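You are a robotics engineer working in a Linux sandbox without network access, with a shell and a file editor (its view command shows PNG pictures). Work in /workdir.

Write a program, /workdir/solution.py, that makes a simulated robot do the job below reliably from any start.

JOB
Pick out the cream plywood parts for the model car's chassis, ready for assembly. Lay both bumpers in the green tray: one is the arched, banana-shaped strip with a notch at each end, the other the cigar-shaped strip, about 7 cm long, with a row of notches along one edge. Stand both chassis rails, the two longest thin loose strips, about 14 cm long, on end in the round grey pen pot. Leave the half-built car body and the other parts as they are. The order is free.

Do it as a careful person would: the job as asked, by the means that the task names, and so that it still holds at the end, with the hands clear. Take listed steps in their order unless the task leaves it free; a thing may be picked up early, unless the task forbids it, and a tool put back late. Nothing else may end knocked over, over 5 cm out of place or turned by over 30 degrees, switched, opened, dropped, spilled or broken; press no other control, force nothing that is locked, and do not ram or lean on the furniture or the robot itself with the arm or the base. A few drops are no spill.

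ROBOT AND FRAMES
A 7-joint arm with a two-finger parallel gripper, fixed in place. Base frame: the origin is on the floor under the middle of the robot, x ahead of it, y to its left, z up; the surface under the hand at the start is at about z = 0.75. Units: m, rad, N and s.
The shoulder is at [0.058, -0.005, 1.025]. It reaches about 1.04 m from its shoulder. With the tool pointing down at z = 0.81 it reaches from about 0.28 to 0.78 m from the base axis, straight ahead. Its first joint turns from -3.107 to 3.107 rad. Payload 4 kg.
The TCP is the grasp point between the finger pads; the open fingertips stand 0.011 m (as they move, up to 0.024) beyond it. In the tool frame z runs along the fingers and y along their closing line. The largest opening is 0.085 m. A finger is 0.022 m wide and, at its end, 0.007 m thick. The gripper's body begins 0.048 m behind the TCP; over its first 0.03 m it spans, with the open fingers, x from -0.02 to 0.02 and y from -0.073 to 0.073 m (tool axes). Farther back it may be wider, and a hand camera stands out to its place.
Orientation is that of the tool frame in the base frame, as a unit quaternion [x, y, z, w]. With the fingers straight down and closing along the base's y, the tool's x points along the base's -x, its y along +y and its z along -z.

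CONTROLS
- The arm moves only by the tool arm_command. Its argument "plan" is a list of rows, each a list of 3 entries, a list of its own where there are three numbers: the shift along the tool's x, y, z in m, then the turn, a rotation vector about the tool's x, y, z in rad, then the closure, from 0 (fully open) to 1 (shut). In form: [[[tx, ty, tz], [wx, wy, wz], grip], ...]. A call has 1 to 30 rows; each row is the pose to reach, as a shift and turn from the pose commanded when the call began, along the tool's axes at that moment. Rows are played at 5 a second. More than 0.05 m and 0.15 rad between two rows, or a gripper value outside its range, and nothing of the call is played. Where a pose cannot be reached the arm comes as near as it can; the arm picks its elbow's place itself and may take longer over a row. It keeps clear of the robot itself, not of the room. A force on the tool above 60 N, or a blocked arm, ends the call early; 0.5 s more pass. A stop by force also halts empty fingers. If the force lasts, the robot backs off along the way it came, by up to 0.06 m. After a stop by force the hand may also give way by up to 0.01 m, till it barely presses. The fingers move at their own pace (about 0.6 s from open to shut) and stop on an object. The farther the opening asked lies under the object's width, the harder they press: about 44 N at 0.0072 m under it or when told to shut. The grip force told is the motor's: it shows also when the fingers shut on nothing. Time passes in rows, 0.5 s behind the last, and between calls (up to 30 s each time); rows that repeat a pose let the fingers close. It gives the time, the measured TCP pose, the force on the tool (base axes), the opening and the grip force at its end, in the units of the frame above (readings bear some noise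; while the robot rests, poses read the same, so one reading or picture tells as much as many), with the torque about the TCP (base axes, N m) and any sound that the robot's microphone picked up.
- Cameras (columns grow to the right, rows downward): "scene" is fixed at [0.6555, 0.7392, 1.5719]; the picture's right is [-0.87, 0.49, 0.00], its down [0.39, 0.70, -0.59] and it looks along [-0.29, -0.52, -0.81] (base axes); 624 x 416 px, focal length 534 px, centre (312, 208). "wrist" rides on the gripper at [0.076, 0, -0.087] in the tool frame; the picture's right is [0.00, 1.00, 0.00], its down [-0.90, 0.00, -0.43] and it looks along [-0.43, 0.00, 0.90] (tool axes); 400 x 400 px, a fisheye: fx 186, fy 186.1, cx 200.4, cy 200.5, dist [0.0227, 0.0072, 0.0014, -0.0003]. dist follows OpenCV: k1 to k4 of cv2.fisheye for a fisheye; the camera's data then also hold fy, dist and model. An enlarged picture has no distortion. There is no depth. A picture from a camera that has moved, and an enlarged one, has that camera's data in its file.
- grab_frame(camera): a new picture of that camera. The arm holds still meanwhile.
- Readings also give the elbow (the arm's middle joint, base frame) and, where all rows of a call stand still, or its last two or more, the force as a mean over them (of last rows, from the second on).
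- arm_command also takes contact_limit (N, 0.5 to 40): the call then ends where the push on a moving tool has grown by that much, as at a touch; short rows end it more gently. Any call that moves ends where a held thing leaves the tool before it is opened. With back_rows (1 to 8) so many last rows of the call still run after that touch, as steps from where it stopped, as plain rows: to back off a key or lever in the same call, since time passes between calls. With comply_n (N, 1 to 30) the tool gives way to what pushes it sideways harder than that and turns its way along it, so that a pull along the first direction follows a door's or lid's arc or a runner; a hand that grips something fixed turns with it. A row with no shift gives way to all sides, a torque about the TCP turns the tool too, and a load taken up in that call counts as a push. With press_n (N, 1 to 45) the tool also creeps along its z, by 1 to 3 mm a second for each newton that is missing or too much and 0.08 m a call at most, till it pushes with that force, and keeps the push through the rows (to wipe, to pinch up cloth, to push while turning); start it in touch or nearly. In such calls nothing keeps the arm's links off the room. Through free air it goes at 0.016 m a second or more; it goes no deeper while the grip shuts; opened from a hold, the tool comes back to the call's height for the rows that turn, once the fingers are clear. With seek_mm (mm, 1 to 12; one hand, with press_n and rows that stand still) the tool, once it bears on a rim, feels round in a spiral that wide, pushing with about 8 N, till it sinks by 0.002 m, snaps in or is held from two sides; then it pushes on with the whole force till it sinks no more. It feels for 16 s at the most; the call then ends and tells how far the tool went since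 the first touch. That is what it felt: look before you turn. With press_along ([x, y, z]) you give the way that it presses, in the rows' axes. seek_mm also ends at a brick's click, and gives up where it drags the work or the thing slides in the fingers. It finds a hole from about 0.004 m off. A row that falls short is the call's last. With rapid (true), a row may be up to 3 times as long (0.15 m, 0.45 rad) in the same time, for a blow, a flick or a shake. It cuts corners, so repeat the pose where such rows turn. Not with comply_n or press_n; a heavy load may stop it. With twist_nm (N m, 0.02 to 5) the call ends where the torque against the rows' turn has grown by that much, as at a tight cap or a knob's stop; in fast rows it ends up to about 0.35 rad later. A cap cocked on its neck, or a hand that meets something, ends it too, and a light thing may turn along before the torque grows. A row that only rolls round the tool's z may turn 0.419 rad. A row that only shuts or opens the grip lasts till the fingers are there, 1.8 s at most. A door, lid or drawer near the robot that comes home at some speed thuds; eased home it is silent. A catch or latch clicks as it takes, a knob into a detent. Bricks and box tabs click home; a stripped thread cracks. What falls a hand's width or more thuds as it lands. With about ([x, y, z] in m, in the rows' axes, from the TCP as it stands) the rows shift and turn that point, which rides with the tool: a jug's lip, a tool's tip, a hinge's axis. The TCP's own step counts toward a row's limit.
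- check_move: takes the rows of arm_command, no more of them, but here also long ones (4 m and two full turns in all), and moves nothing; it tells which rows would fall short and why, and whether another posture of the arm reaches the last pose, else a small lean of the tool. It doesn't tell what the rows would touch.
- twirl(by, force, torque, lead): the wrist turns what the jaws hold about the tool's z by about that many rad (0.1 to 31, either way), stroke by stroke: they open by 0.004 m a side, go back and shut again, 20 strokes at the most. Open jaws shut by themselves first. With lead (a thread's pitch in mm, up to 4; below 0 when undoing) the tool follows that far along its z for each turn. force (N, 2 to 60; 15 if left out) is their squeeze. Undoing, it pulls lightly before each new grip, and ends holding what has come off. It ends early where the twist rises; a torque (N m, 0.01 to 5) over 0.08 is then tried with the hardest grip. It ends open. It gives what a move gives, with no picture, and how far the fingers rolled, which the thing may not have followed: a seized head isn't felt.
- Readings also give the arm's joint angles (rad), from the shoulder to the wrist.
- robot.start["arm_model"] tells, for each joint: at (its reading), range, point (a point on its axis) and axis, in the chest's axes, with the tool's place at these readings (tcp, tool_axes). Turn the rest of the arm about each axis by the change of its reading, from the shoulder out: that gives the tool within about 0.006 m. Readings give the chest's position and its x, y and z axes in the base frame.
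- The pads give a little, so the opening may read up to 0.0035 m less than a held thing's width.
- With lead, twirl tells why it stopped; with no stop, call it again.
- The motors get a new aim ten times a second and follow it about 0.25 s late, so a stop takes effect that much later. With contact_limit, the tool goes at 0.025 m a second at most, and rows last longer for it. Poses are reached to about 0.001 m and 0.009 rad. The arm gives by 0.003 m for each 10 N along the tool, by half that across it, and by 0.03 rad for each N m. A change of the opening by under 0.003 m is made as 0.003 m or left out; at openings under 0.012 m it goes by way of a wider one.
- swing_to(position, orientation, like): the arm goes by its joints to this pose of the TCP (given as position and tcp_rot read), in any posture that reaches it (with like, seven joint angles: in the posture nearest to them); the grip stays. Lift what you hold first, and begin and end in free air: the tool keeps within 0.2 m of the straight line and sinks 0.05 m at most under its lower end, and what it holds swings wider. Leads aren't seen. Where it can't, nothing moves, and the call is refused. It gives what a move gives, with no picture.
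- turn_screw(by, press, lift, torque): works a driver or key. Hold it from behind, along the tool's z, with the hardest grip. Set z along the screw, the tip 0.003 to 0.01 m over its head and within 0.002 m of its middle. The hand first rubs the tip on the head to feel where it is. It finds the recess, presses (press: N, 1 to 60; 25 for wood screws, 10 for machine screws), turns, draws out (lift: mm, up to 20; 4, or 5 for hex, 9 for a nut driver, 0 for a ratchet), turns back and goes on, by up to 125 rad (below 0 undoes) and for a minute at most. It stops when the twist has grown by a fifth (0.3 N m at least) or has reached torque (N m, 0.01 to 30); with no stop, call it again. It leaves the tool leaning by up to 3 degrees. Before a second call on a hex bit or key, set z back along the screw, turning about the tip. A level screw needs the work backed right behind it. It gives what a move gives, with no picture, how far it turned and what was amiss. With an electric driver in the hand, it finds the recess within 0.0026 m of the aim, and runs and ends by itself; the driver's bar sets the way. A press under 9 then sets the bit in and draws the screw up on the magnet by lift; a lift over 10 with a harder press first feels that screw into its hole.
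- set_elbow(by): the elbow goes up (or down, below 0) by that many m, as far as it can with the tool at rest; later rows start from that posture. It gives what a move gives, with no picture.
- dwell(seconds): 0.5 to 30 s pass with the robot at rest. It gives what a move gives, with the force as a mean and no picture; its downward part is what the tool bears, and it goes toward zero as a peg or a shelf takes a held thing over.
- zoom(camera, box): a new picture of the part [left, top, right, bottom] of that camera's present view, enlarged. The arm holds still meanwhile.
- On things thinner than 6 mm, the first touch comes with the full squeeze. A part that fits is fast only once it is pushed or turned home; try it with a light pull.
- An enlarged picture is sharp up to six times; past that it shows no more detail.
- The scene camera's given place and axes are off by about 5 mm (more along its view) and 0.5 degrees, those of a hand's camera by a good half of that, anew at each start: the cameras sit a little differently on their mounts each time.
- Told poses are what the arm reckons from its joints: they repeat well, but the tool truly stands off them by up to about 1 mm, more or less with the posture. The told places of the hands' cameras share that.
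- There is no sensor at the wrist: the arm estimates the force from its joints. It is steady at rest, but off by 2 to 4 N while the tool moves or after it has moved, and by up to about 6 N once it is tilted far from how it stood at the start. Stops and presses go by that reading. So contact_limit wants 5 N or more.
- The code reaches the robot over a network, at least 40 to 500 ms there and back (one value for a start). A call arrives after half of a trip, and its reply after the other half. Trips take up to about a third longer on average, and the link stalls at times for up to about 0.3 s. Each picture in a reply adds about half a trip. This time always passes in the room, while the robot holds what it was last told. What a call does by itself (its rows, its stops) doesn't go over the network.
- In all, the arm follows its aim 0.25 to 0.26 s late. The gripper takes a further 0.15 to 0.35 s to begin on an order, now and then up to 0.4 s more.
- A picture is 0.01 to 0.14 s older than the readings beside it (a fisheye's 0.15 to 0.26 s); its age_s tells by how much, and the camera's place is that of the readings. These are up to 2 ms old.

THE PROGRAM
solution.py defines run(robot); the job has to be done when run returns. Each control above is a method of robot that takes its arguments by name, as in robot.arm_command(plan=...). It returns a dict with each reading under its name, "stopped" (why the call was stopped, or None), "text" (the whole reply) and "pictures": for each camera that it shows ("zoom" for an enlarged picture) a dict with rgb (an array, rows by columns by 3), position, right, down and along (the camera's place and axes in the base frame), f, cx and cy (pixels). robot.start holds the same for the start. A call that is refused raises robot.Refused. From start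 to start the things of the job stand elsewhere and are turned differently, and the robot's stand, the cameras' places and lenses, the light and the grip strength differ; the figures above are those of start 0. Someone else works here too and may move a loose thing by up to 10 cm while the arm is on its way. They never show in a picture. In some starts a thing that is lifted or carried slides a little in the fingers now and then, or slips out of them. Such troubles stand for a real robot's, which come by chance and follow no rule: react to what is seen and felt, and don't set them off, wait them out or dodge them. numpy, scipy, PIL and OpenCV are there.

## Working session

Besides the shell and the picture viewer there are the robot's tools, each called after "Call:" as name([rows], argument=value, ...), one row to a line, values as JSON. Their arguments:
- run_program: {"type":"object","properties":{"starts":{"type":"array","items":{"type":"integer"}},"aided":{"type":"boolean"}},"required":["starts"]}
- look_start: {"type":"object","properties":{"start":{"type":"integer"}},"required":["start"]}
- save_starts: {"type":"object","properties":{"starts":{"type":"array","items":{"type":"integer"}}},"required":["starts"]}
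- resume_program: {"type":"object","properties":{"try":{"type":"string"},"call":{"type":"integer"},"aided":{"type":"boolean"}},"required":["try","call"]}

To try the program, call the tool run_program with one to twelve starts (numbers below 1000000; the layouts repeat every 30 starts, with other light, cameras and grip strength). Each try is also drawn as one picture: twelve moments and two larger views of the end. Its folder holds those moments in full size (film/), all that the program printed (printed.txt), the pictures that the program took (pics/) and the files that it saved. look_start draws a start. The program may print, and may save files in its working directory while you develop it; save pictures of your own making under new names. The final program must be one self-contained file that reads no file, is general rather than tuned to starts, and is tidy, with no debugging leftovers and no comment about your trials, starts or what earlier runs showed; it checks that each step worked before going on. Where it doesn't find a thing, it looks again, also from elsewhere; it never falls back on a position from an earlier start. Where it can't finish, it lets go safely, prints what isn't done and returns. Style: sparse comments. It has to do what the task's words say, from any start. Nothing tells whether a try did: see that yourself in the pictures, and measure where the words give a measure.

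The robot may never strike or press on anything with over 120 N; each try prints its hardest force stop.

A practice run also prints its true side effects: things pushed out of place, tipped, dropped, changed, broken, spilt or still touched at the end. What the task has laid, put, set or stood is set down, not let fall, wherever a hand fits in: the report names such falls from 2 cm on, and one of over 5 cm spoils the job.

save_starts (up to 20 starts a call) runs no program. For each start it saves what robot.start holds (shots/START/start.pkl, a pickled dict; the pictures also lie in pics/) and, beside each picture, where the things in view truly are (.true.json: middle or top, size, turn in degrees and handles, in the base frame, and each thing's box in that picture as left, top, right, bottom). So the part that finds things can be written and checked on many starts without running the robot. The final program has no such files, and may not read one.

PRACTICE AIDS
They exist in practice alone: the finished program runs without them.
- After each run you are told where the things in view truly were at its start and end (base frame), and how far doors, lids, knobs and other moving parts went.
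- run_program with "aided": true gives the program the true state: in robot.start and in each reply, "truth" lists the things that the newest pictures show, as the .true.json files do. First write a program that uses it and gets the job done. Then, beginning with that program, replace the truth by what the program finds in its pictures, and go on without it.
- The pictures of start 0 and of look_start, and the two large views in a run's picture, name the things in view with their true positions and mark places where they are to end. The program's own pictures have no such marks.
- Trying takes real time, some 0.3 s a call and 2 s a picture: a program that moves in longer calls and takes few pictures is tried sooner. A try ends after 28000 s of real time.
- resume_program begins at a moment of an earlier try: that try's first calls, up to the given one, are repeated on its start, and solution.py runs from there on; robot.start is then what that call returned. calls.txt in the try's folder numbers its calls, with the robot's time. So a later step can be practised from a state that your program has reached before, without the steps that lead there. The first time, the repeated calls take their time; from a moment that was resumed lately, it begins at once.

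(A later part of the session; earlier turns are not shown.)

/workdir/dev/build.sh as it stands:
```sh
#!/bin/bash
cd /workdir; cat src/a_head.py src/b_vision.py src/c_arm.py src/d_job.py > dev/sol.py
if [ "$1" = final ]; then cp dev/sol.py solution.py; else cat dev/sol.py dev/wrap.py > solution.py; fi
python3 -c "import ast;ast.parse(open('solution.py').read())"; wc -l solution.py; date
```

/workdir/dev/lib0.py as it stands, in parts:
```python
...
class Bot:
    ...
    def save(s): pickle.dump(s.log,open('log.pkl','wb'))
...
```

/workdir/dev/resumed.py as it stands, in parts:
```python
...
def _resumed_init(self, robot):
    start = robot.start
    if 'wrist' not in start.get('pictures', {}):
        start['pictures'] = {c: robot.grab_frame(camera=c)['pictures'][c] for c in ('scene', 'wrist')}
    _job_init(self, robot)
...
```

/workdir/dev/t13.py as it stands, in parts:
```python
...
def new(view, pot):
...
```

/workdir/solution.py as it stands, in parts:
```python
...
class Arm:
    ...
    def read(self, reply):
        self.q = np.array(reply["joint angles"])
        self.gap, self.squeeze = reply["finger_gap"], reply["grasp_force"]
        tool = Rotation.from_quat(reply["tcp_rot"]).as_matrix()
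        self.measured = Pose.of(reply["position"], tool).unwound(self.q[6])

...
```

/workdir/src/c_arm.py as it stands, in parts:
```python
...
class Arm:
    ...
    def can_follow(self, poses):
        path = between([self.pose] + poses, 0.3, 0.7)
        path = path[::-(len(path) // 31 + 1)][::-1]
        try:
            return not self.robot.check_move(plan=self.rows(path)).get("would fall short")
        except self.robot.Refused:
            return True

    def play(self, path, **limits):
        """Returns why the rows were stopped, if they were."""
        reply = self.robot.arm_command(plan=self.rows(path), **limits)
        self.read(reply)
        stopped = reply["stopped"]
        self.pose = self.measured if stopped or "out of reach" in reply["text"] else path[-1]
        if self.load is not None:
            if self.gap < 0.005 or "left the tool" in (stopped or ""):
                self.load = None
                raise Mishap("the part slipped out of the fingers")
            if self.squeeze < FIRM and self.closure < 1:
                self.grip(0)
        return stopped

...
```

View /workdir/runs/037_start55/film.png

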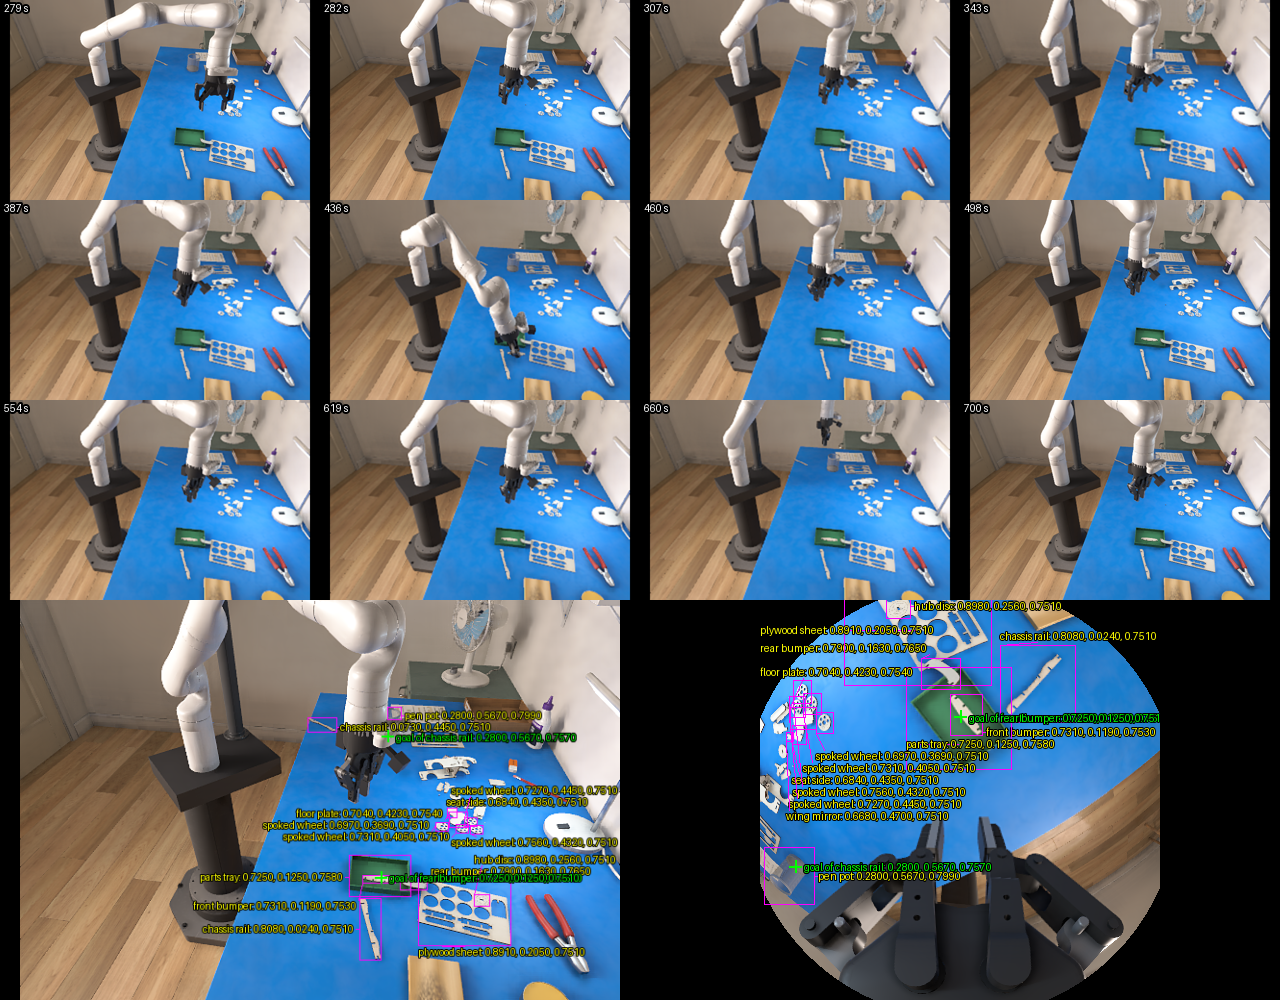

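```bash
cd /workdir && dev/build.sh final && cp solution.py dev/final_v2.py && awk 'length>110' solution.py | wc -l && (python3 -m pyflakes solution.py 2>&1 | head -5); python3 - <<'E'
import ast,re
s=open('solution.py').read(); t=ast.parse(s)
names=[n.name for n in ast.walk(t) if isinstance(n,(ast.FunctionDef,ast.ClassDef))]+[x.id for n in t.body if isinstance(n,ast.Assign) for x in n.targets]+[a.asname or a.name for n in t.body if isinstance(n,(ast.Import,ast.ImportFrom)) for a in n.names]
print([n for n in names if len(re.findall(r'\b'+n+r'\b',s))<2])
print(re.findall(r'truth|open\(|pickle|_lay_or|_resumed',s))
E
grep -n "#" solution.py | cut -c1-150
```

```text
1729 solution.py
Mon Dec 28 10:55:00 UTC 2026
0
python3.13: No module named pyflakes
[]
[]
31:# Outlines of the plywood parts: x, y in mm about the middle of the bounding box.
52:# ---------------------------------------------------------------- geometry
221:# ---------------------------------------------------------------- vision
224:PAD_SEEN_SHORT = np.array([0.002, 0.0, 0.0011])  # from the pads' visible tips to where they touch
647:    # Plywood is brighter or warmer than the pot's floor, and less blue than what lies round that.
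666:# ---------------------------------------------------------------- arm
935:# ---------------------------------------------------------------- grasps and placements
1050:        # A finger may come down on the other bumper: that leaves a drop of only its thickness.
1070:        # Rails that lean different ways can be told apart afterwards.
1083:# ---------------------------------------------------------------- looking
1168:        # The tray is measured best from above; other views only have to bear that out.
1402:# ---------------------------------------------------------------- the job
1519:        # At first the fingers stay above whatever a part lies on, so as not to pinch that too.
1528:        # A bumper's curved edges would shoot out of the hardest grip.
1569:        # Pressing moves the commanded pose, so it is read anew in free air.
```

Call:
run_program(starts=[120,121,122,123,124,125,126,127,128,129,130,131])

```text
start 120: the program ran to its end; ended at 425 s after 174 calls; force stops 0; side effects: none; picture: runs/038_start120/film.png
truly, at the start (base frame, m): front bumper middle [0.577, 0.403, 0.751], turned 33.0 degrees; parts tray top [0.658, 0.207, 0.751], turned 40.0 degrees; rear bumper middle [0.571, 0.444, 0.751], turned -4.0 degrees; chassis rail middle [0.535, 0.259, 0.751], turned 64.0 degrees; pen pot middle [0.497, 0.411, 0.799], turned -54.0 degrees; chassis rail middle [0.177, 0.374, 0.751], turned -85.0 degrees; parts tray middle [0.658, 0.207, 0.758], turned 40.0 degrees
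truly, at the end (base frame, m): front bumper middle [0.648, 0.219, 0.753], turned 42.0 degrees; parts tray top [0.658, 0.207, 0.751], turned 40.0 degrees; rear bumper middle [0.671, 0.194, 0.753], turned 41.0 degrees; chassis rail middle [0.51, 0.409, 0.812], turned 119.0 degrees; pen pot middle [0.497, 0.411, 0.799], turned -54.0 degrees; chassis rail middle [0.503, 0.412, 0.81], turned 169.0 degrees; parts tray middle [0.658, 0.207, 0.758], turned 40.0 degrees; spoked wheel middle [0.697, 0.369, 0.751], turned 51.0 degrees; spoked wheel middle [0.731, 0.405, 0.751], turned 55.0 degrees; floor plate middle [0.704, 0.423, 0.754], turned -78.0 degrees; seat side middle [0.684, 0.435, 0.751], turned -23.0 degrees; spoked wheel middle [0.727, 0.445, 0.751], turned 39.0 degrees; wing mirror middle [0.668, 0.47, 0.751], turned -71.0 degrees; spoked wheel middle [0.756, 0.432, 0.751], turned 1.0 degrees; plywood sheet middle [0.891, 0.205, 0.751], turned 37.0 degrees; dashboard middle [0.583, 0.5, 0.751], turned -64.0 degrees
Both bumpers lie in the tray and both rails stand in the pot.

start 121: the program ran to its end; ended at 398 s after 170 calls; force stops 0; side effects: none; picture: runs/038_start121/film.png
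truly, at the start (base frame, m): front bumper middle [0.648, 0.403, 0.751], turned 33.0 degrees; parts tray top [0.713, 0.182, 0.751], turned 130.0 degrees; rear bumper middle [0.642, 0.443, 0.751], turned -4.0 degrees; chassis rail middle [0.546, 0.167, 0.751], turned -103.0 degrees; pen pot middle [0.503, 0.461, 0.799], turned -2.0 degrees; chassis rail middle [0.276, 0.373, 0.751], turned -126.0 degrees
truly, at the end (base frame, m): front bumper middle [0.707, 0.176, 0.753], turned 128.0 degrees; parts tray top [0.714, 0.182, 0.751], turned 130.0 degrees; rear bumper middle [0.729, 0.195, 0.753], turned -50.0 degrees; chassis rail middle [0.505, 0.466, 0.81], turned -95.0 degrees; pen pot middle [0.503, 0.461, 0.799], turned -2.0 degrees; chassis rail middle [0.517, 0.466, 0.812], turned -92.0 degrees; parts tray middle [0.714, 0.182, 0.758], turned 130.0 degrees; spoked wheel middle [0.768, 0.369, 0.751], turned 51.0 degrees; floor plate middle [0.775, 0.423, 0.754], turned -78.0 degrees; spoked wheel middle [0.802, 0.404, 0.751], turned 55.0 degrees; seat side middle [0.755, 0.435, 0.751], turned -23.0 degrees; wing mirror middle [0.739, 0.47, 0.751], turned -71.0 degrees; spoked wheel middle [0.798, 0.445, 0.751], turned 39.0 degrees; spoked wheel middle [0.827, 0.431, 0.751], turned 1.0 degrees; plywood sheet middle [0.962, 0.205, 0.751], turned 37.0 degrees; dashboard middle [0.654, 0.5, 0.751], turned -64.0 degrees
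Both bumpers lie in the tray and both rails stand in the pot.

start 122: the program ran to its end; ended at 477 s after 199 calls; force stops 0; side effects: none; picture: runs/038_start122/film.png
truly, at the start (base frame, m): front bumper middle [0.542, 0.439, 0.751], turned 33.0 degrees; parts tray top [0.661, 0.274, 0.751], turned -117.0 degrees; rear bumper middle [0.535, 0.479, 0.751], turned -4.0 degrees; chassis rail middle [0.701, -0.038, 0.751], turned -5.0 degrees; pen pot middle [0.379, 0.479, 0.799], turned -116.0 degrees; chassis rail middle [0.147, 0.637, 0.751], turned -22.0 degrees
truly, at the end (base frame, m): front bumper middle [0.655, 0.276, 0.753], turned 61.0 degrees; parts tray top [0.661, 0.274, 0.751], turned -117.0 degrees; rear bumper middle [0.679, 0.265, 0.753], turned -117.0 degrees; chassis rail middle [0.362, 0.469, 0.814], turned -37.0 degrees; pen pot middle [0.377, 0.477, 0.799], turned -114.0 degrees; chassis rail middle [0.372, 0.481, 0.81], turned -20.0 degrees; parts tray middle [0.661, 0.274, 0.758], turned -117.0 degrees; spoked wheel middle [0.662, 0.404, 0.751], turned 51.0 degrees; spoked wheel middle [0.696, 0.44, 0.751], turned 55.0 degrees; floor plate middle [0.669, 0.458, 0.754], turned -78.0 degrees; seat side middle [0.649, 0.47, 0.751], turned -23.0 degrees; spoked wheel middle [0.692, 0.48, 0.751], turned 39.0 degrees; spoked wheel middle [0.721, 0.467, 0.751], turned 1.0 degrees; wing mirror middle [0.633, 0.505, 0.751], turned -71.0 degrees; plywood sheet middle [0.856, 0.24, 0.751], turned 37.0 degrees; hub disc middle [0.863, 0.291, 0.751], turned 37.0 degrees
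Both bumpers lie in the tray and both rails stand in the pot.

start 123: the program ran to its end; ended at 365 s after 179 calls; force stops 0; side effects: none; picture: runs/038_start123/film.png
truly, at the start (base frame, m): front bumper middle [0.643, -0.123, 0.751], turned -12.0 degrees; parts tray top [0.521, -0.29, 0.751], turned -147.0 degrees; rear bumper middle [0.667, -0.09, 0.751], turned -49.0 degrees; chassis rail middle [0.372, -0.227, 0.751], turned 94.0 degrees; pen pot middle [0.571, 0.025, 0.799], turned 88.0 degrees; chassis rail middle [0.336, -0.112, 0.751], turned 88.0 degrees; parts tray middle [0.521, -0.29, 0.758], turned -147.0 degrees
truly, at the end (base frame, m): front bumper middle [0.519, -0.282, 0.753], turned 35.0 degrees; parts tray top [0.521, -0.29, 0.751], turned -147.0 degrees; rear bumper middle [0.539, -0.303, 0.753], turned 35.0 degrees; chassis rail middle [0.578, 0.0, 0.82], turned 144.0 degrees; pen pot middle [0.571, 0.025, 0.799], turned 88.0 degrees; chassis rail middle [0.57, 0.019, 0.81], turned 90.0 degrees; parts tray middle [0.521, -0.29, 0.758], turned -147.0 degrees; spoked wheel middle [0.704, -0.232, 0.751], turned 6.0 degrees; floor plate middle [0.747, -0.199, 0.754], turned -123.0 degrees; seat side middle [0.742, -0.176, 0.751], turned -68.0 degrees; spoked wheel middle [0.753, -0.232, 0.751], turned 10.0 degrees; wing mirror middle [0.755, -0.14, 0.751], turned -116.0 degrees; dashboard middle [0.716, -0.059, 0.751], turned -109.0 degrees; spoked wheel middle [0.779, -0.2, 0.751], turned -6.0 degrees; hub disc middle [0.751, -0.098, 0.751], turned -30.0 degrees; spoked wheel middle [0.789, -0.23, 0.751], turned -44.0 degrees
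Both bumpers lie in the tray and both rails stand in the pot.

start 124: the program ran to its end; ended at 1378 s after 469 calls; force stops 0; side effects: none; picture: runs/038_start124/film.png
truly, at the start (base frame, m): front bumper middle [0.577, 0.403, 0.751], turned 33.0 degrees; parts tray top [0.619, 0.212, 0.751], turned -93.0 degrees; rear bumper middle [0.571, 0.444, 0.751], turned -4.0 degrees; chassis rail middle [0.413, 0.225, 0.751], turned -69.0 degrees; pen pot middle [0.348, 0.453, 0.799], turned -169.0 degrees; chassis rail middle [0.453, 0.377, 0.751], turned 44.0 degrees
truly, at the end (base frame, m): front bumper middle [0.627, 0.212, 0.753], turned 86.0 degrees; parts tray top [0.619, 0.212, 0.751], turned -93.0 degrees; rear bumper middle [0.6, 0.213, 0.753], turned 87.0 degrees; chassis rail middle [0.35, 0.459, 0.81], turned -82.0 degrees; pen pot middle [0.349, 0.452, 0.799], turned -169.0 degrees; chassis rail middle [0.341, 0.458, 0.813], turned -103.0 degrees; parts tray middle [0.619, 0.212, 0.758], turned -93.0 degrees; spoked wheel middle [0.697, 0.369, 0.751], turned 51.0 degrees; floor plate middle [0.704, 0.423, 0.754], turned -78.0 degrees; seat side middle [0.684, 0.435, 0.751], turned -23.0 degrees; spoked wheel middle [0.731, 0.405, 0.751], turned 55.0 degrees; wing mirror middle [0.668, 0.47, 0.751], turned -71.0 degrees; dashboard middle [0.583, 0.5, 0.751], turned -64.0 degrees; spoked wheel middle [0.727, 0.445, 0.751], turned 39.0 degrees; spoked wheel middle [0.756, 0.432, 0.751], turned 1.0 degrees; hub disc middle [0.636, 0.497, 0.751], turned 15.0 degrees
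chassis rail: a finger came down on something
chassis rail: the part slipped out of the fingers
chassis rail: not found
chassis rail: not found
chassis rail: not found
Not seen in place: chassis rail

start 125: the program ran to its end; ended at 374 s after 175 calls; force stops 0; side effects: none; picture: runs/038_start125/film.png
truly, at the start (base frame, m): front bumper middle [0.577, 0.403, 0.751], turned 33.0 degrees; parts tray top [0.72, 0.229, 0.751], turned 138.0 degrees; rear bumper middle [0.571, 0.444, 0.751], turned -4.0 degrees; chassis rail middle [0.367, 0.174, 0.751], turned -79.0 degrees; pen pot middle [0.435, 0.461, 0.799], turned 39.0 degrees; chassis rail middle [0.094, 0.387, 0.751], turned 149.0 degrees
truly, at the end (base frame, m): front bumper middle [0.714, 0.225, 0.753], turned -43.0 degrees; parts tray top [0.72, 0.229, 0.751], turned 138.0 degrees; rear bumper middle [0.734, 0.245, 0.753], turned -43.0 degrees; chassis rail middle [0.427, 0.484, 0.819], turned -96.0 degrees; pen pot middle [0.435, 0.461, 0.799], turned 39.0 degrees; chassis rail middle [0.459, 0.461, 0.819], turned -150.0 degrees; parts tray middle [0.72, 0.229, 0.758], turned 138.0 degrees; spoked wheel middle [0.697, 0.369, 0.751], turned 51.0 degrees; spoked wheel middle [0.731, 0.405, 0.751], turned 55.0 degrees; floor plate middle [0.704, 0.423, 0.754], turned -78.0 degrees; seat side middle [0.684, 0.435, 0.751], turned -23.0 degrees; plywood sheet middle [0.891, 0.205, 0.751], turned 37.0 degrees; spoked wheel middle [0.756, 0.432, 0.751], turned 1.0 degrees; spoked wheel middle [0.727, 0.445, 0.751], turned 39.0 degrees; hub disc middle [0.898, 0.256, 0.751], turned 37.0 degrees; wing mirror middle [0.668, 0.47, 0.751], turned -71.0 degrees
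Both bumpers lie in the tray and both rails stand in the pot.

start 126: the program ran to its end; ended at 366 s after 177 calls; force stops 0; side effects: none; picture: runs/038_start126/film.png
truly, at the start (base frame, m): front bumper middle [0.577, 0.403, 0.751], turned 33.0 degrees; parts tray top [0.731, 0.088, 0.751], turned -165.0 degrees; rear bumper middle [0.571, 0.444, 0.751], turned -4.0 degrees; chassis rail middle [0.529, 0.199, 0.751], turned -142.0 degrees; pen pot middle [0.31, 0.486, 0.799], turned -118.0 degrees; chassis rail middle [0.368, 0.211, 0.751], turned 174.0 degrees
truly, at the end (base frame, m): front bumper middle [0.729, 0.095, 0.753], turned 14.0 degrees; parts tray top [0.731, 0.088, 0.751], turned -165.0 degrees; rear bumper middle [0.739, 0.07, 0.753], turned 15.0 degrees; chassis rail middle [0.309, 0.495, 0.811], turned -37.0 degrees; pen pot middle [0.31, 0.486, 0.799], turned -118.0 degrees; chassis rail middle [0.317, 0.478, 0.811], turned 180.0 degrees; parts tray middle [0.731, 0.088, 0.758], turned -165.0 degrees; plywood sheet middle [0.891, 0.205, 0.751], turned 37.0 degrees; spoked wheel middle [0.697, 0.369, 0.751], turned 51.0 degrees; hub disc middle [0.898, 0.256, 0.751], turned 37.0 degrees; spoked wheel middle [0.731, 0.405, 0.751], turned 55.0 degrees; floor plate middle [0.704, 0.423, 0.754], turned -78.0 degrees; display base middle [0.997, 0.0, 0.756], turned -45.0 degrees; seat side middle [0.684, 0.435, 0.751], turned -23.0 degrees; spoked wheel middle [0.756, 0.432, 0.751], turned 1.0 degrees; spoked wheel middle [0.727, 0.445, 0.751], turned 39.0 degrees
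Both bumpers lie in the tray and both rails stand in the pot.

start 127: the program ran to its end; ended at 350 s after 171 calls; force stops 0; side effects: none; picture: runs/038_start127/film.png
truly, at the start (base frame, m): front bumper middle [0.542, 0.439, 0.751], turned 33.0 degrees; parts tray top [0.617, 0.285, 0.751], turned -128.0 degrees; rear bumper middle [0.535, 0.479, 0.751], turned -4.0 degrees; chassis rail middle [0.421, 0.29, 0.751], turned -160.0 degrees; pen pot middle [0.264, 0.613, 0.799], turned -58.0 degrees; chassis rail middle [0.088, 0.464, 0.751], turned -129.0 degrees
truly, at the end (base frame, m): front bumper middle [0.623, 0.28, 0.753], turned 54.0 degrees; parts tray top [0.617, 0.285, 0.751], turned -128.0 degrees; rear bumper middle [0.601, 0.298, 0.753], turned 53.0 degrees; chassis rail middle [0.269, 0.612, 0.81], turned -175.0 degrees; pen pot middle [0.263, 0.613, 0.799], turned -58.0 degrees; chassis rail middle [0.288, 0.619, 0.82], turned -137.0 degrees; parts tray middle [0.617, 0.285, 0.758], turned -128.0 degrees; knock-out middle [0.656, 0.397, 0.751], turned 51.0 degrees; knock-out middle [0.652, 0.406, 0.751], turned 51.0 degrees; spoked wheel middle [0.662, 0.405, 0.751], turned 51.0 degrees; floor plate middle [0.669, 0.458, 0.754], turned -78.0 degrees; spoked wheel middle [0.696, 0.44, 0.751], turned 55.0 degrees; seat side middle [0.649, 0.471, 0.751], turned -23.0 degrees; wing mirror middle [0.633, 0.506, 0.751], turned -71.0 degrees; spoked wheel middle [0.692, 0.481, 0.751], turned 39.0 degrees; spoked wheel middle [0.72, 0.467, 0.751], turned 1.0 degrees
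Both bumpers lie in the tray and both rails stand in the pot.

start 128: the program ran to its end; ended at 492 s after 187 calls; force stops 0; side effects: none; picture: runs/038_start128/film.png
truly, at the start (base frame, m): front bumper middle [0.577, 0.403, 0.751], turned 33.0 degrees; parts tray top [0.693, 0.198, 0.751], turned -45.0 degrees; rear bumper middle [0.571, 0.444, 0.751], turned -4.0 degrees; chassis rail middle [0.639, 0.115, 0.751], turned -59.0 degrees; pen pot middle [0.457, 0.425, 0.799], turned -138.0 degrees; chassis rail middle [0.409, 0.297, 0.751], turned 124.0 degrees
truly, at the end (base frame, m): front bumper middle [0.683, 0.187, 0.753], turned 134.0 degrees; parts tray top [0.693, 0.198, 0.751], turned -45.0 degrees; rear bumper middle [0.703, 0.209, 0.753], turned 135.0 degrees; chassis rail middle [0.453, 0.449, 0.819], turned -54.0 degrees; pen pot middle [0.457, 0.425, 0.799], turned -138.0 degrees; chassis rail middle [0.465, 0.401, 0.82], turned 135.0 degrees; parts tray middle [0.693, 0.198, 0.758], turned -45.0 degrees; spoked wheel middle [0.697, 0.369, 0.751], turned 51.0 degrees; spoked wheel middle [0.731, 0.405, 0.751], turned 55.0 degrees; floor plate middle [0.704, 0.423, 0.754], turned -78.0 degrees; seat side middle [0.684, 0.435, 0.751], turned -23.0 degrees; plywood sheet middle [0.891, 0.205, 0.751], turned 37.0 degrees; spoked wheel middle [0.756, 0.432, 0.751], turned 1.0 degrees; hub disc middle [0.898, 0.256, 0.751], turned 37.0 degrees; spoked wheel middle [0.727, 0.445, 0.751], turned 39.0 degrees; wing mirror middle [0.668, 0.47, 0.751], turned -71.0 degrees
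Both bumpers lie in the tray and both rails stand in the pot.

start 129: the program ran to its end; ended at 400 s after 185 calls; force stops 0; side effects: none; picture: runs/038_start129/film.png
truly, at the start (base frame, m): front bumper middle [0.643, -0.123, 0.751], turned -12.0 degrees; parts tray top [0.596, -0.314, 0.751], turned 107.0 degrees; rear bumper middle [0.667, -0.09, 0.751], turned -49.0 degrees; chassis rail middle [0.473, -0.366, 0.751], turned 79.0 degrees; pen pot middle [0.564, 0.118, 0.799], turned -173.0 degrees; chassis rail middle [0.323, -0.019, 0.751], turned -121.0 degrees; side panel middle [0.735, -0.01, 0.807], turned 18.0 degrees; windscreen frame middle [0.735, 0.018, 0.789], turned 108.0 degrees
truly, at the end (base frame, m): front bumper middle [0.603, -0.311, 0.753], turned 107.0 degrees; parts tray top [0.596, -0.314, 0.751], turned 107.0 degrees; rear bumper middle [0.576, -0.32, 0.753], turned -73.0 degrees; chassis rail middle [0.57, 0.115, 0.81], turned 174.0 degrees; pen pot middle [0.564, 0.118, 0.799], turned -173.0 degrees; chassis rail middle [0.556, 0.14, 0.819], turned -46.0 degrees; parts tray middle [0.596, -0.314, 0.758], turned 107.0 degrees; spoked wheel middle [0.704, -0.232, 0.751], turned 6.0 degrees; spoked wheel middle [0.753, -0.232, 0.751], turned 10.0 degrees; floor plate middle [0.747, -0.199, 0.754], turned -123.0 degrees; seat side middle [0.742, -0.176, 0.751], turned -68.0 degrees; spoked wheel middle [0.779, -0.2, 0.751], turned -6.0 degrees; spoked wheel middle [0.789, -0.23, 0.751], turned -44.0 degrees; wing mirror middle [0.755, -0.14, 0.751], turned -116.0 degrees; hub disc middle [0.751, -0.098, 0.751], turned -30.0 degrees; dashboard middle [0.716, -0.059, 0.751], turned -109.0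 degrees
chassis rail: the part slipped out of the fingers
Both bumpers lie in the tray and both rails stand in the pot.

start 130: the program ran to its end; ended at 404 s after 175 calls; force stops 0; side effects: none; picture: runs/038_start130/film.png
truly, at the start (base frame, m): front bumper middle [0.612, 0.368, 0.751], turned 33.0 degrees; parts tray top [0.695, 0.192, 0.751], turned 114.0 degrees; rear bumper middle [0.606, 0.408, 0.751], turned -4.0 degrees; chassis rail middle [0.536, 0.175, 0.751], turned -63.0 degrees; pen pot middle [0.29, 0.521, 0.799], turned 33.0 degrees; chassis rail middle [0.411, 0.421, 0.751], turned -138.0 degrees
truly, at the end (base frame, m): front bumper middle [0.686, 0.189, 0.753], turned -67.0 degrees; parts tray top [0.695, 0.192, 0.751], turned 114.0 degrees; rear bumper middle [0.714, 0.201, 0.753], turned -66.0 degrees; chassis rail middle [0.296, 0.518, 0.81], turned 169.0 degrees; pen pot middle [0.29, 0.521, 0.799], turned 33.0 degrees; chassis rail middle [0.314, 0.531, 0.82], turned -129.0 degrees; parts tray middle [0.695, 0.192, 0.758], turned 114.0 degrees; spoked wheel middle [0.733, 0.334, 0.751], turned 51.0 degrees; floor plate middle [0.74, 0.388, 0.754], turned -78.0 degrees; spoked wheel middle [0.767, 0.369, 0.751], turned 55.0 degrees; seat side middle [0.72, 0.4, 0.751], turned -23.0 degrees; wing mirror middle [0.704, 0.435, 0.751], turned -71.0 degrees; spoked wheel middle [0.762, 0.41, 0.751], turned 39.0 degrees; spoked wheel middle [0.791, 0.396, 0.751], turned 1.0 degrees; dashboard middle [0.618, 0.465, 0.751], turned -64.0 degrees; hub disc middle [0.671, 0.462, 0.751], turned 15.0 degrees
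Both bumpers lie in the tray and both rails stand in the pot.

start 131: the program ran to its end; ended at 424 s after 190 calls; force stops 0; side effects: none; picture: runs/038_start131/film.png
truly, at the start (base frame, m): front bumper middle [0.577, 0.403, 0.751], turned 33.0 degrees; parts tray top [0.704, 0.222, 0.751], turned 7.0 degrees; rear bumper middle [0.571, 0.444, 0.751], turned -4.0 degrees; chassis rail middle [0.483, 0.241, 0.751], turned -26.0 degrees; pen pot middle [0.422, 0.394, 0.799], turned -37.0 degrees; chassis rail middle [0.166, 0.56, 0.751], turned -153.0 degrees
truly, at the end (base frame, m): front bumper middle [0.707, 0.213, 0.753], turned 5.0 degrees; parts tray top [0.704, 0.222, 0.751], turned 7.0 degrees; rear bumper middle [0.702, 0.243, 0.753], turned -172.0 degrees; chassis rail middle [0.401, 0.404, 0.819], turned -51.0 degrees; pen pot middle [0.422, 0.394, 0.799], turned -37.0 degrees; chassis rail middle [0.422, 0.403, 0.811], turned -46.0 degrees; parts tray middle [0.704, 0.222, 0.758], turned 7.0 degrees; spoked wheel middle [0.697, 0.369, 0.751], turned 51.0 degrees; spoked wheel middle [0.731, 0.405, 0.751], turned 55.0 degrees; floor plate middle [0.704, 0.423, 0.754], turned -78.0 degrees; seat side middle [0.684, 0.435, 0.751], turned -23.0 degrees; spoked wheel middle [0.756, 0.432, 0.751], turned 1.0 degrees; spoked wheel middle [0.727, 0.445, 0.751], turned 39.0 degrees; plywood sheet middle [0.891, 0.205, 0.751], turned 37.0 degrees; hub disc middle [0.898, 0.256, 0.751], turned 37.0 degrees; wing mirror middle [0.668, 0.47, 0.751], turned -71.0 degrees
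Both bumpers lie in the tray and both rails stand in the pot.
```

View /workdir/runs/038_start124/film.png

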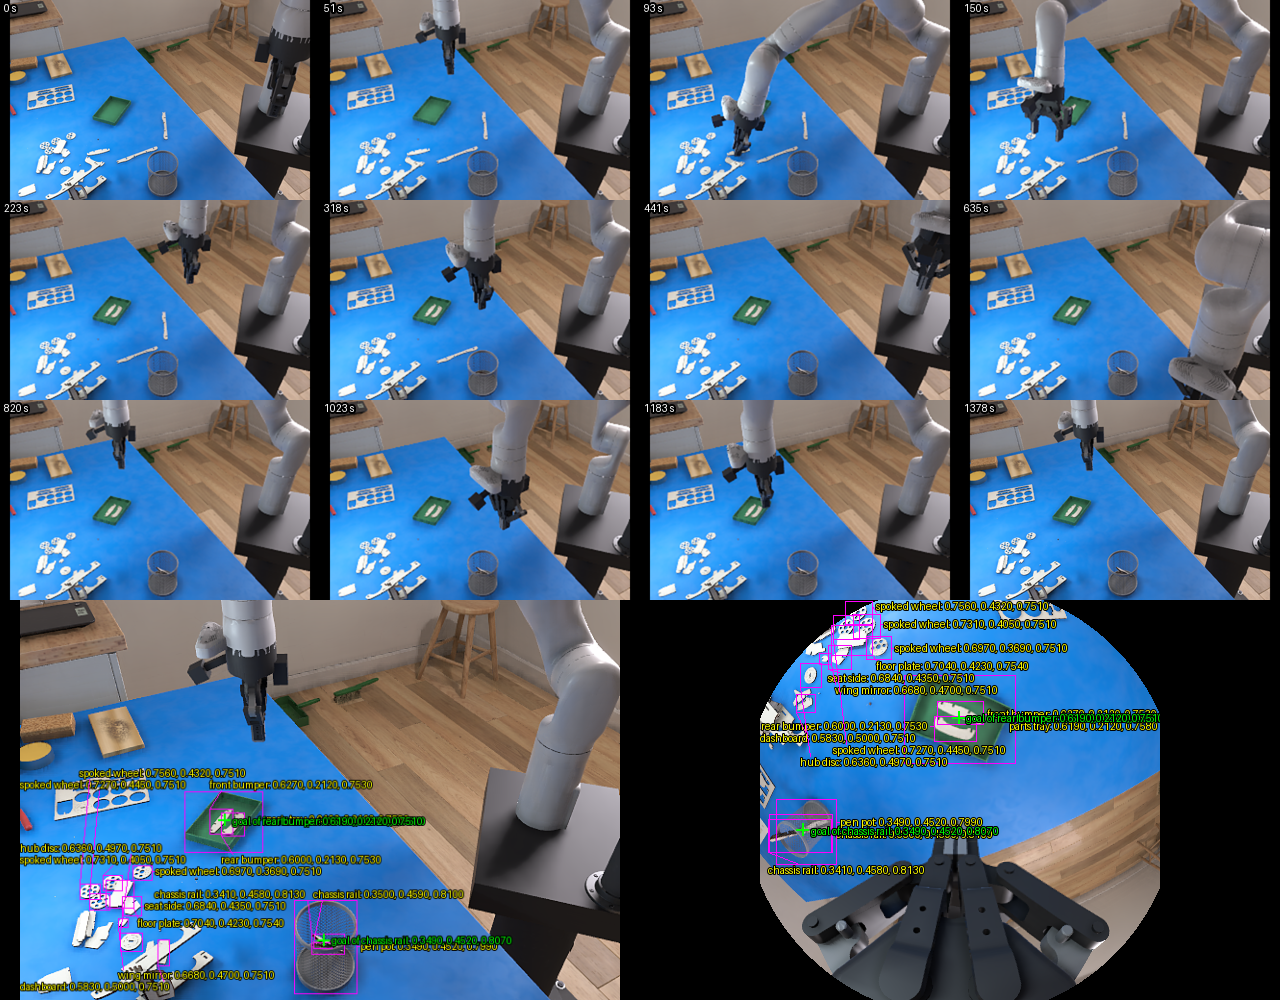

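```bash
cd /workdir; ls runs/038_start124 runs/038_start124/pics | head -150 | tr '\n' ' '; echo; sed -n '1,5p' runs/038_start124/calls.txt; awk '$1>=100 && $1<=260' runs/038_start124/calls.txt | awk '{printf "%s:%s:%s  ", $1,$2,$4}' | sed 's/arm_command/A/g;s/grab_frame/G/g;s/check_move/C/g;s/dwell/D/g;s/zoom/Z/g'
```

```text
runs/038_start124: calls.txt film film.png pics printed.txt solution.py  runs/038_start124/pics: 000_scene.json 000_scene.png 000_wrist.json 000_wrist.png 001_scene.json 001_scene.png 002_zoom.json 002_zoom.png 003_zoom.json 003_zoom.png 005_zoom.json 005_zoom.png 007_zoom.json 007_zoom.png 013_zoom.json 013_zoom.png 016_zoom.json 016_zoom.png 017_wrist.json 017_wrist.png 020_zoom.json 020_zoom.png 023_wrist.json 023_wrist.png 025_wrist.json 025_wrist.png 028_zoom.json 028_zoom.png 030_wrist.json 030_wrist.png 033_wrist.json 033_wrist.png 039_wrist.json 039_wrist.png 043_zoom.json 043_zoom.png 052_zoom.json 052_zoom.png 057_zoom.json 057_zoom.png 058_wrist.json 058_wrist.png 069_wrist.json 069_wrist.png 071_zoom.json 071_zoom.png 074_wrist.json 074_wrist.png 077_zoom.json 077_zoom.png 079_wrist.json 079_wrist.png 081_wrist.json 081_wrist.png 088_wrist.json 088_wrist.png 091_zoom.json 091_zoom.png 101_zoom.json 101_zoom.png 106_zoom.json 106_zoom.png 107_wrist.json 107_wrist.png 116_wrist.json 116_wrist.png 119_zoom.json 119_zoom.png 121_wrist.json 121_wrist.png 124_zoom.json 124_zoom.png 126_wrist.json 126_wrist.png 128_zoom.json 128_zoom.png 133_wrist.json 133_wrist.png 136_zoom.json 136_zoom.png 145_zoom.json 145_zoom.png 150_zoom.json 150_zoom.png 151_wrist.json 151_wrist.png 155_wrist.json 155_wrist.png 161_wrist.json 161_wrist.png 163_zoom.json 163_zoom.png 165_wrist.json 165_wrist.png 168_zoom.json 168_zoom.png 172_wrist.json 172_wrist.png 175_zoom.json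 175_zoom.png 182_wrist.json 182_wrist.png 184_zoom.json 184_zoom.png 189_wrist.json 189_wrist.png 192_zoom.json 192_zoom.png 201_zoom.json 201_zoom.png 206_zoom.json 206_zoom.png 207_wrist.json 207_wrist.png 212_zoom.json 212_zoom.png 213_wrist.json 213_wrist.png 219_wrist.json 219_wrist.png 222_zoom.json 222_zoom.png 224_wrist.json 224_wrist.png 226_zoom.json 226_zoom.png 228_wrist.json 228_wrist.png 230_zoom.json 230_zoom.png 232_wrist.json 232_wrist.png 234_zoom.json 234_zoom.png 237_zoom.json 237_zoom.png 240_scene.json 240_scene.png 241_zoom.json 241_zoom.png 242_zoom.json 
1 0.3 s grab_frame
2 1.3 s zoom
3 12.9 s zoom
4 22.3 s zoom
5 31.8 s zoom
100:211.2:Z  101:215.3:A  102:215.3:G  103:217.5:D  104:217.6:Z  105:221.6:C  106:222.9:A  107:227.9:A  108:228.0:G  109:230.0:A  110:231.5:D  111:231.5:Z  112:232.5:A  113:234.3:A  114:236.2:A  115:237.4:A  116:238.2:A  117:239.5:A  118:240.9:D  119:240.9:Z  120:244.4:C  121:248.0:A  122:249.3:D  123:249.4:Z  124:250.6:G  125:253.2:A  126:259.5:A  127:262.4:A  128:262.5:G  129:264.0:A  130:265.5:A  131:266.7:A  132:272.1:A  133:272.1:G  134:274.6:D  135:274.7:Z  136:276.2:A  137:276.2:G  138:283.4:D  139:283.5:Z  140:289.4:C  141:290.2:A  142:292.3:A  143:292.4:G  144:294.8:A  145:296.1:D  146:296.2:Z  147:297.2:A  148:299.0:A  149:300.6:A  150:302.6:A  151:304.4:A  152:304.4:G  153:312.0:D  154:312.0:Z  155:317.9:C  156:318.7:A  157:321.2:A  158:321.3:G  159:324.0:A  160:325.3:D  161:325.4:Z  162:326.4:A  163:328.2:A  164:330.8:A  165:332.8:A  166:333.9:A  167:335.3:A  168:336.7:D  169:336.7:Z  170:339.7:C  171:346.6:A  172:348.9:A  173:350.2:D  174:350.3:Z  175:351.7:G  176:353.8:C  177:357.9:A  178:359.3:D  179:359.3:Z  180:360.3:G  181:362.2:A  182:363.6:A  183:364.5:A  184:370.7:swing_to  185:371.7:A  186:371.8:G  187:374.0:D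  188:374.0:Z  189:375.4:A  190:375.4:G  191:377.9:D  192:378.0:Z  193:379.7:A  194:379.8:G  195:382.3:D  196:382.3:Z  197:383.7:A  198:383.8:G  199:391.7:D  200:391.8:Z  201:400.3:D  202:400.4:Z  203:413.6:A  204:415.1:A  205:415.2:G  206:416.3:Z  207:424.8:Z  208:433.2:Z  209:441.4:Z  210:453.8:A  211:453.8:G  212:459.9:D  213:459.9:Z  214:467.5:D  215:467.5:Z  216:477.6:A  217:477.7:G  218:481.2:D  219:481.2:Z  220:488.0:D  221:488.1:Z  222:497.8:A  223:497.9:G  224:509.4:D  225:509.4:Z  226:520.0:D  227:520.0:Z  228:529.6:A  229:529.6:G  230:535.7:D  231:535.7:Z  232:542.7:D  233:542.8:Z  234:552.2:A  235:552.3:G  236:561.6:D  237:561.6:Z  238:571.6:D  239:571.6:Z  240:579.4:D  241:579.5:Z  242:587.2:D  243:587.3:Z  244:597.9:A  245:598.0:G  246:603.6:D  247:603.7:Z  248:610.3:D  249:610.4:Z  250:619.1:D  251:619.2:Z  252:627.5:A  253:627.5:G  254:635.0:D  255:635.0:Z  256:643.3:D  257:643.3:Z  258:652.0:D  259:652.1:Z  260:659.8:D  
```

```bash
cd /workdir && python3 - <<'E'
from PIL import Image, ImageDraw
names=['168_zoom','207_wrist','212_zoom','213_wrist','219_wrist','222_zoom','226_zoom','230_zoom']
W=400
im=Image.new('RGB',(4*W,2*W))
for i,n in enumerate(names):
    p=Image.open(f'runs/038_start124/pics/{n}.png').convert('RGB').resize((W,W)); ImageDraw.Draw(p).text((4,4),n,fill='yellow'); im.paste(p,(i%4*W,i//4*W))
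im.save('dev/o.png')
E
grep -ln find_standing dev/t*.py dev/potset.py; cat dev/potset.py | cut -c1-220
```

```text
dev/t13.py
dev/t15.py
dev/t36.py
dev/t5.py
import sys,pickle,glob,os; sys.path.insert(0,'/workdir/dev')
from sol import *
fn='/workdir/dev/potset.pkl'
data=pickle.load(open(fn,'rb')) if os.path.exists(fn) else {}
for run in sorted(glob.glob('/workdir/runs/*/log.pkl')):
    key=run.split('/')[-2]
    if key in data or int(key[:3])<11: continue
    log=pickle.load(open(run,'rb')); out=[]
    for n,(name,kw,r) in enumerate(log):
        if name!='zoom' or kw['camera']!='wrist' or not isinstance(r,dict): continue
        T=r.get('truth',[]); pots=[t for t in T if t['name']=='pen pot']; pic=r['pictures']['zoom']
        if not pots or not 250<pic['f']<340 or not 1.03<pic['position'][2]<1.055: continue
        pot=np.array(pots[0]['centre'][:2])
        rails=[t for t in T if 'rail' in t['name'] and t['centre'][2]>0.8]
        off=np.linalg.norm(np.array(pic['position'][:2])-pot)
        if off>0.1 or any(t['foot_top_z'][0]>0.76 for t in rails): continue
        v=View(pic,np.array([0,0,-0.003]))
        if not v.sees(at_height(pot,POT_TOP+0.03)+0.055*circle(8)).all(): continue
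        if any(o[3]==len(rails) and np.linalg.norm(np.array(o[1]['position'])-pic['position'])<0.01 for o in out): continue
        out.append((n,pic,pot,len(rails),off))
    data[key]=out; del log
pickle.dump(data,open(fn,'wb')); print({k:len(v) for k,v in data.items()})
```

View /workdir/dev/o.png

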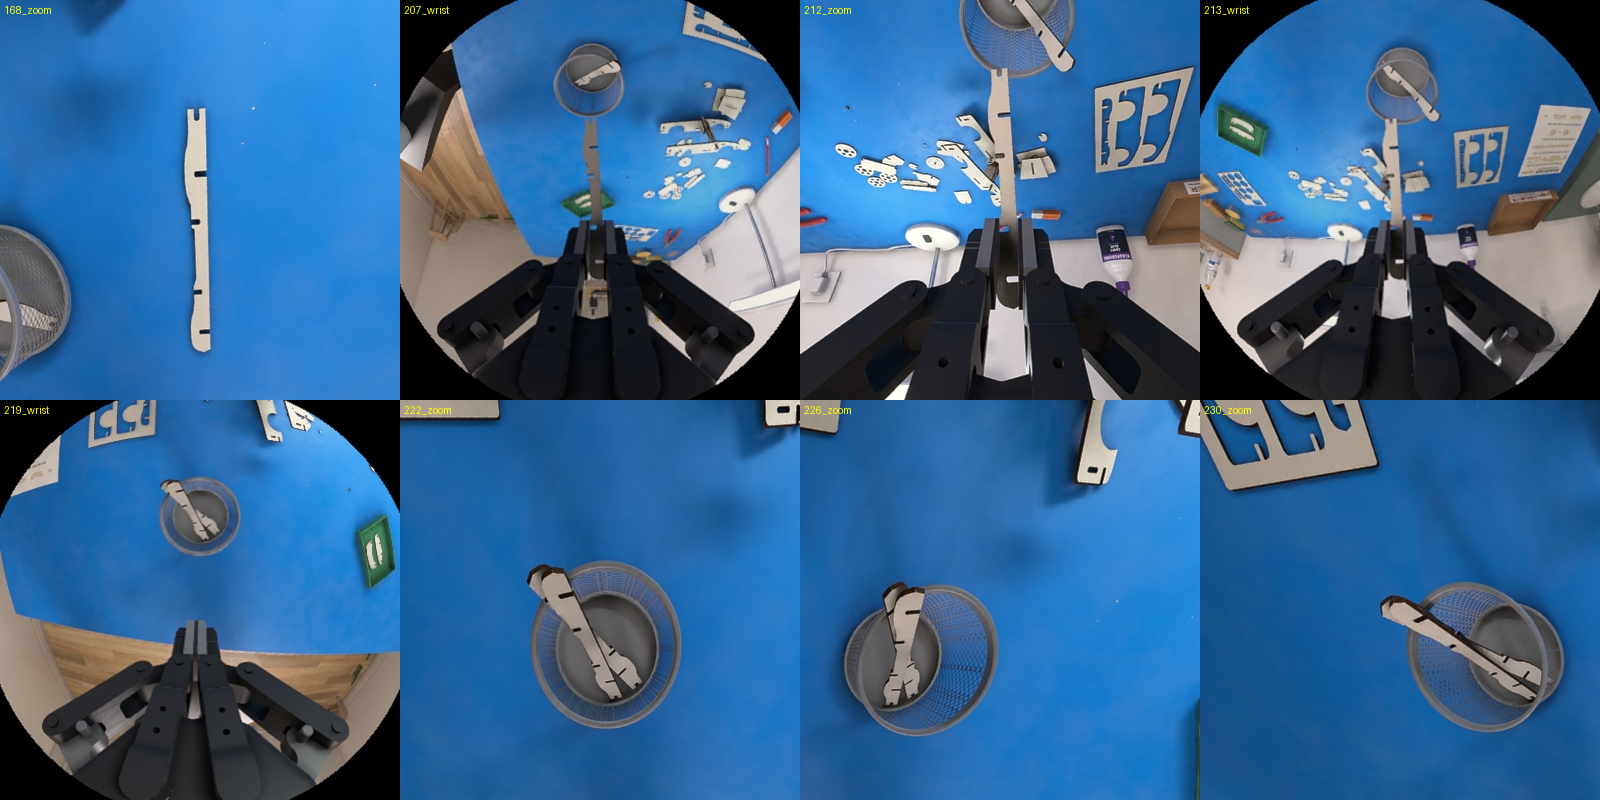

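```bash
cd /workdir && cat > dev/ends.py <<'E'
import sys,glob
from PIL import Image, ImageDraw
runs=sorted(glob.glob(f'runs/{sys.argv[1]}_*'))
W=260; cols=3
im=Image.new('RGB',(cols*2*W,((len(runs)+cols-1)//cols)*W))
for i,r in enumerate(runs):
    z=sorted(glob.glob(r+'/pics/*_zoom.png'),key=lambda p:int(p.split('/')[-1].split('_')[0]))[-2:]
    for j,p in enumerate(z):
        a=Image.open(p).convert('RGB').resize((W,W)); ImageDraw.Draw(a).text((4,4),r[9:],fill='yellow'); im.paste(a,((i%cols*2+j)*W,i//cols*W))
im.save('dev/o.png')
E
python3 dev/ends.py 038
```

```text
(no output)
```

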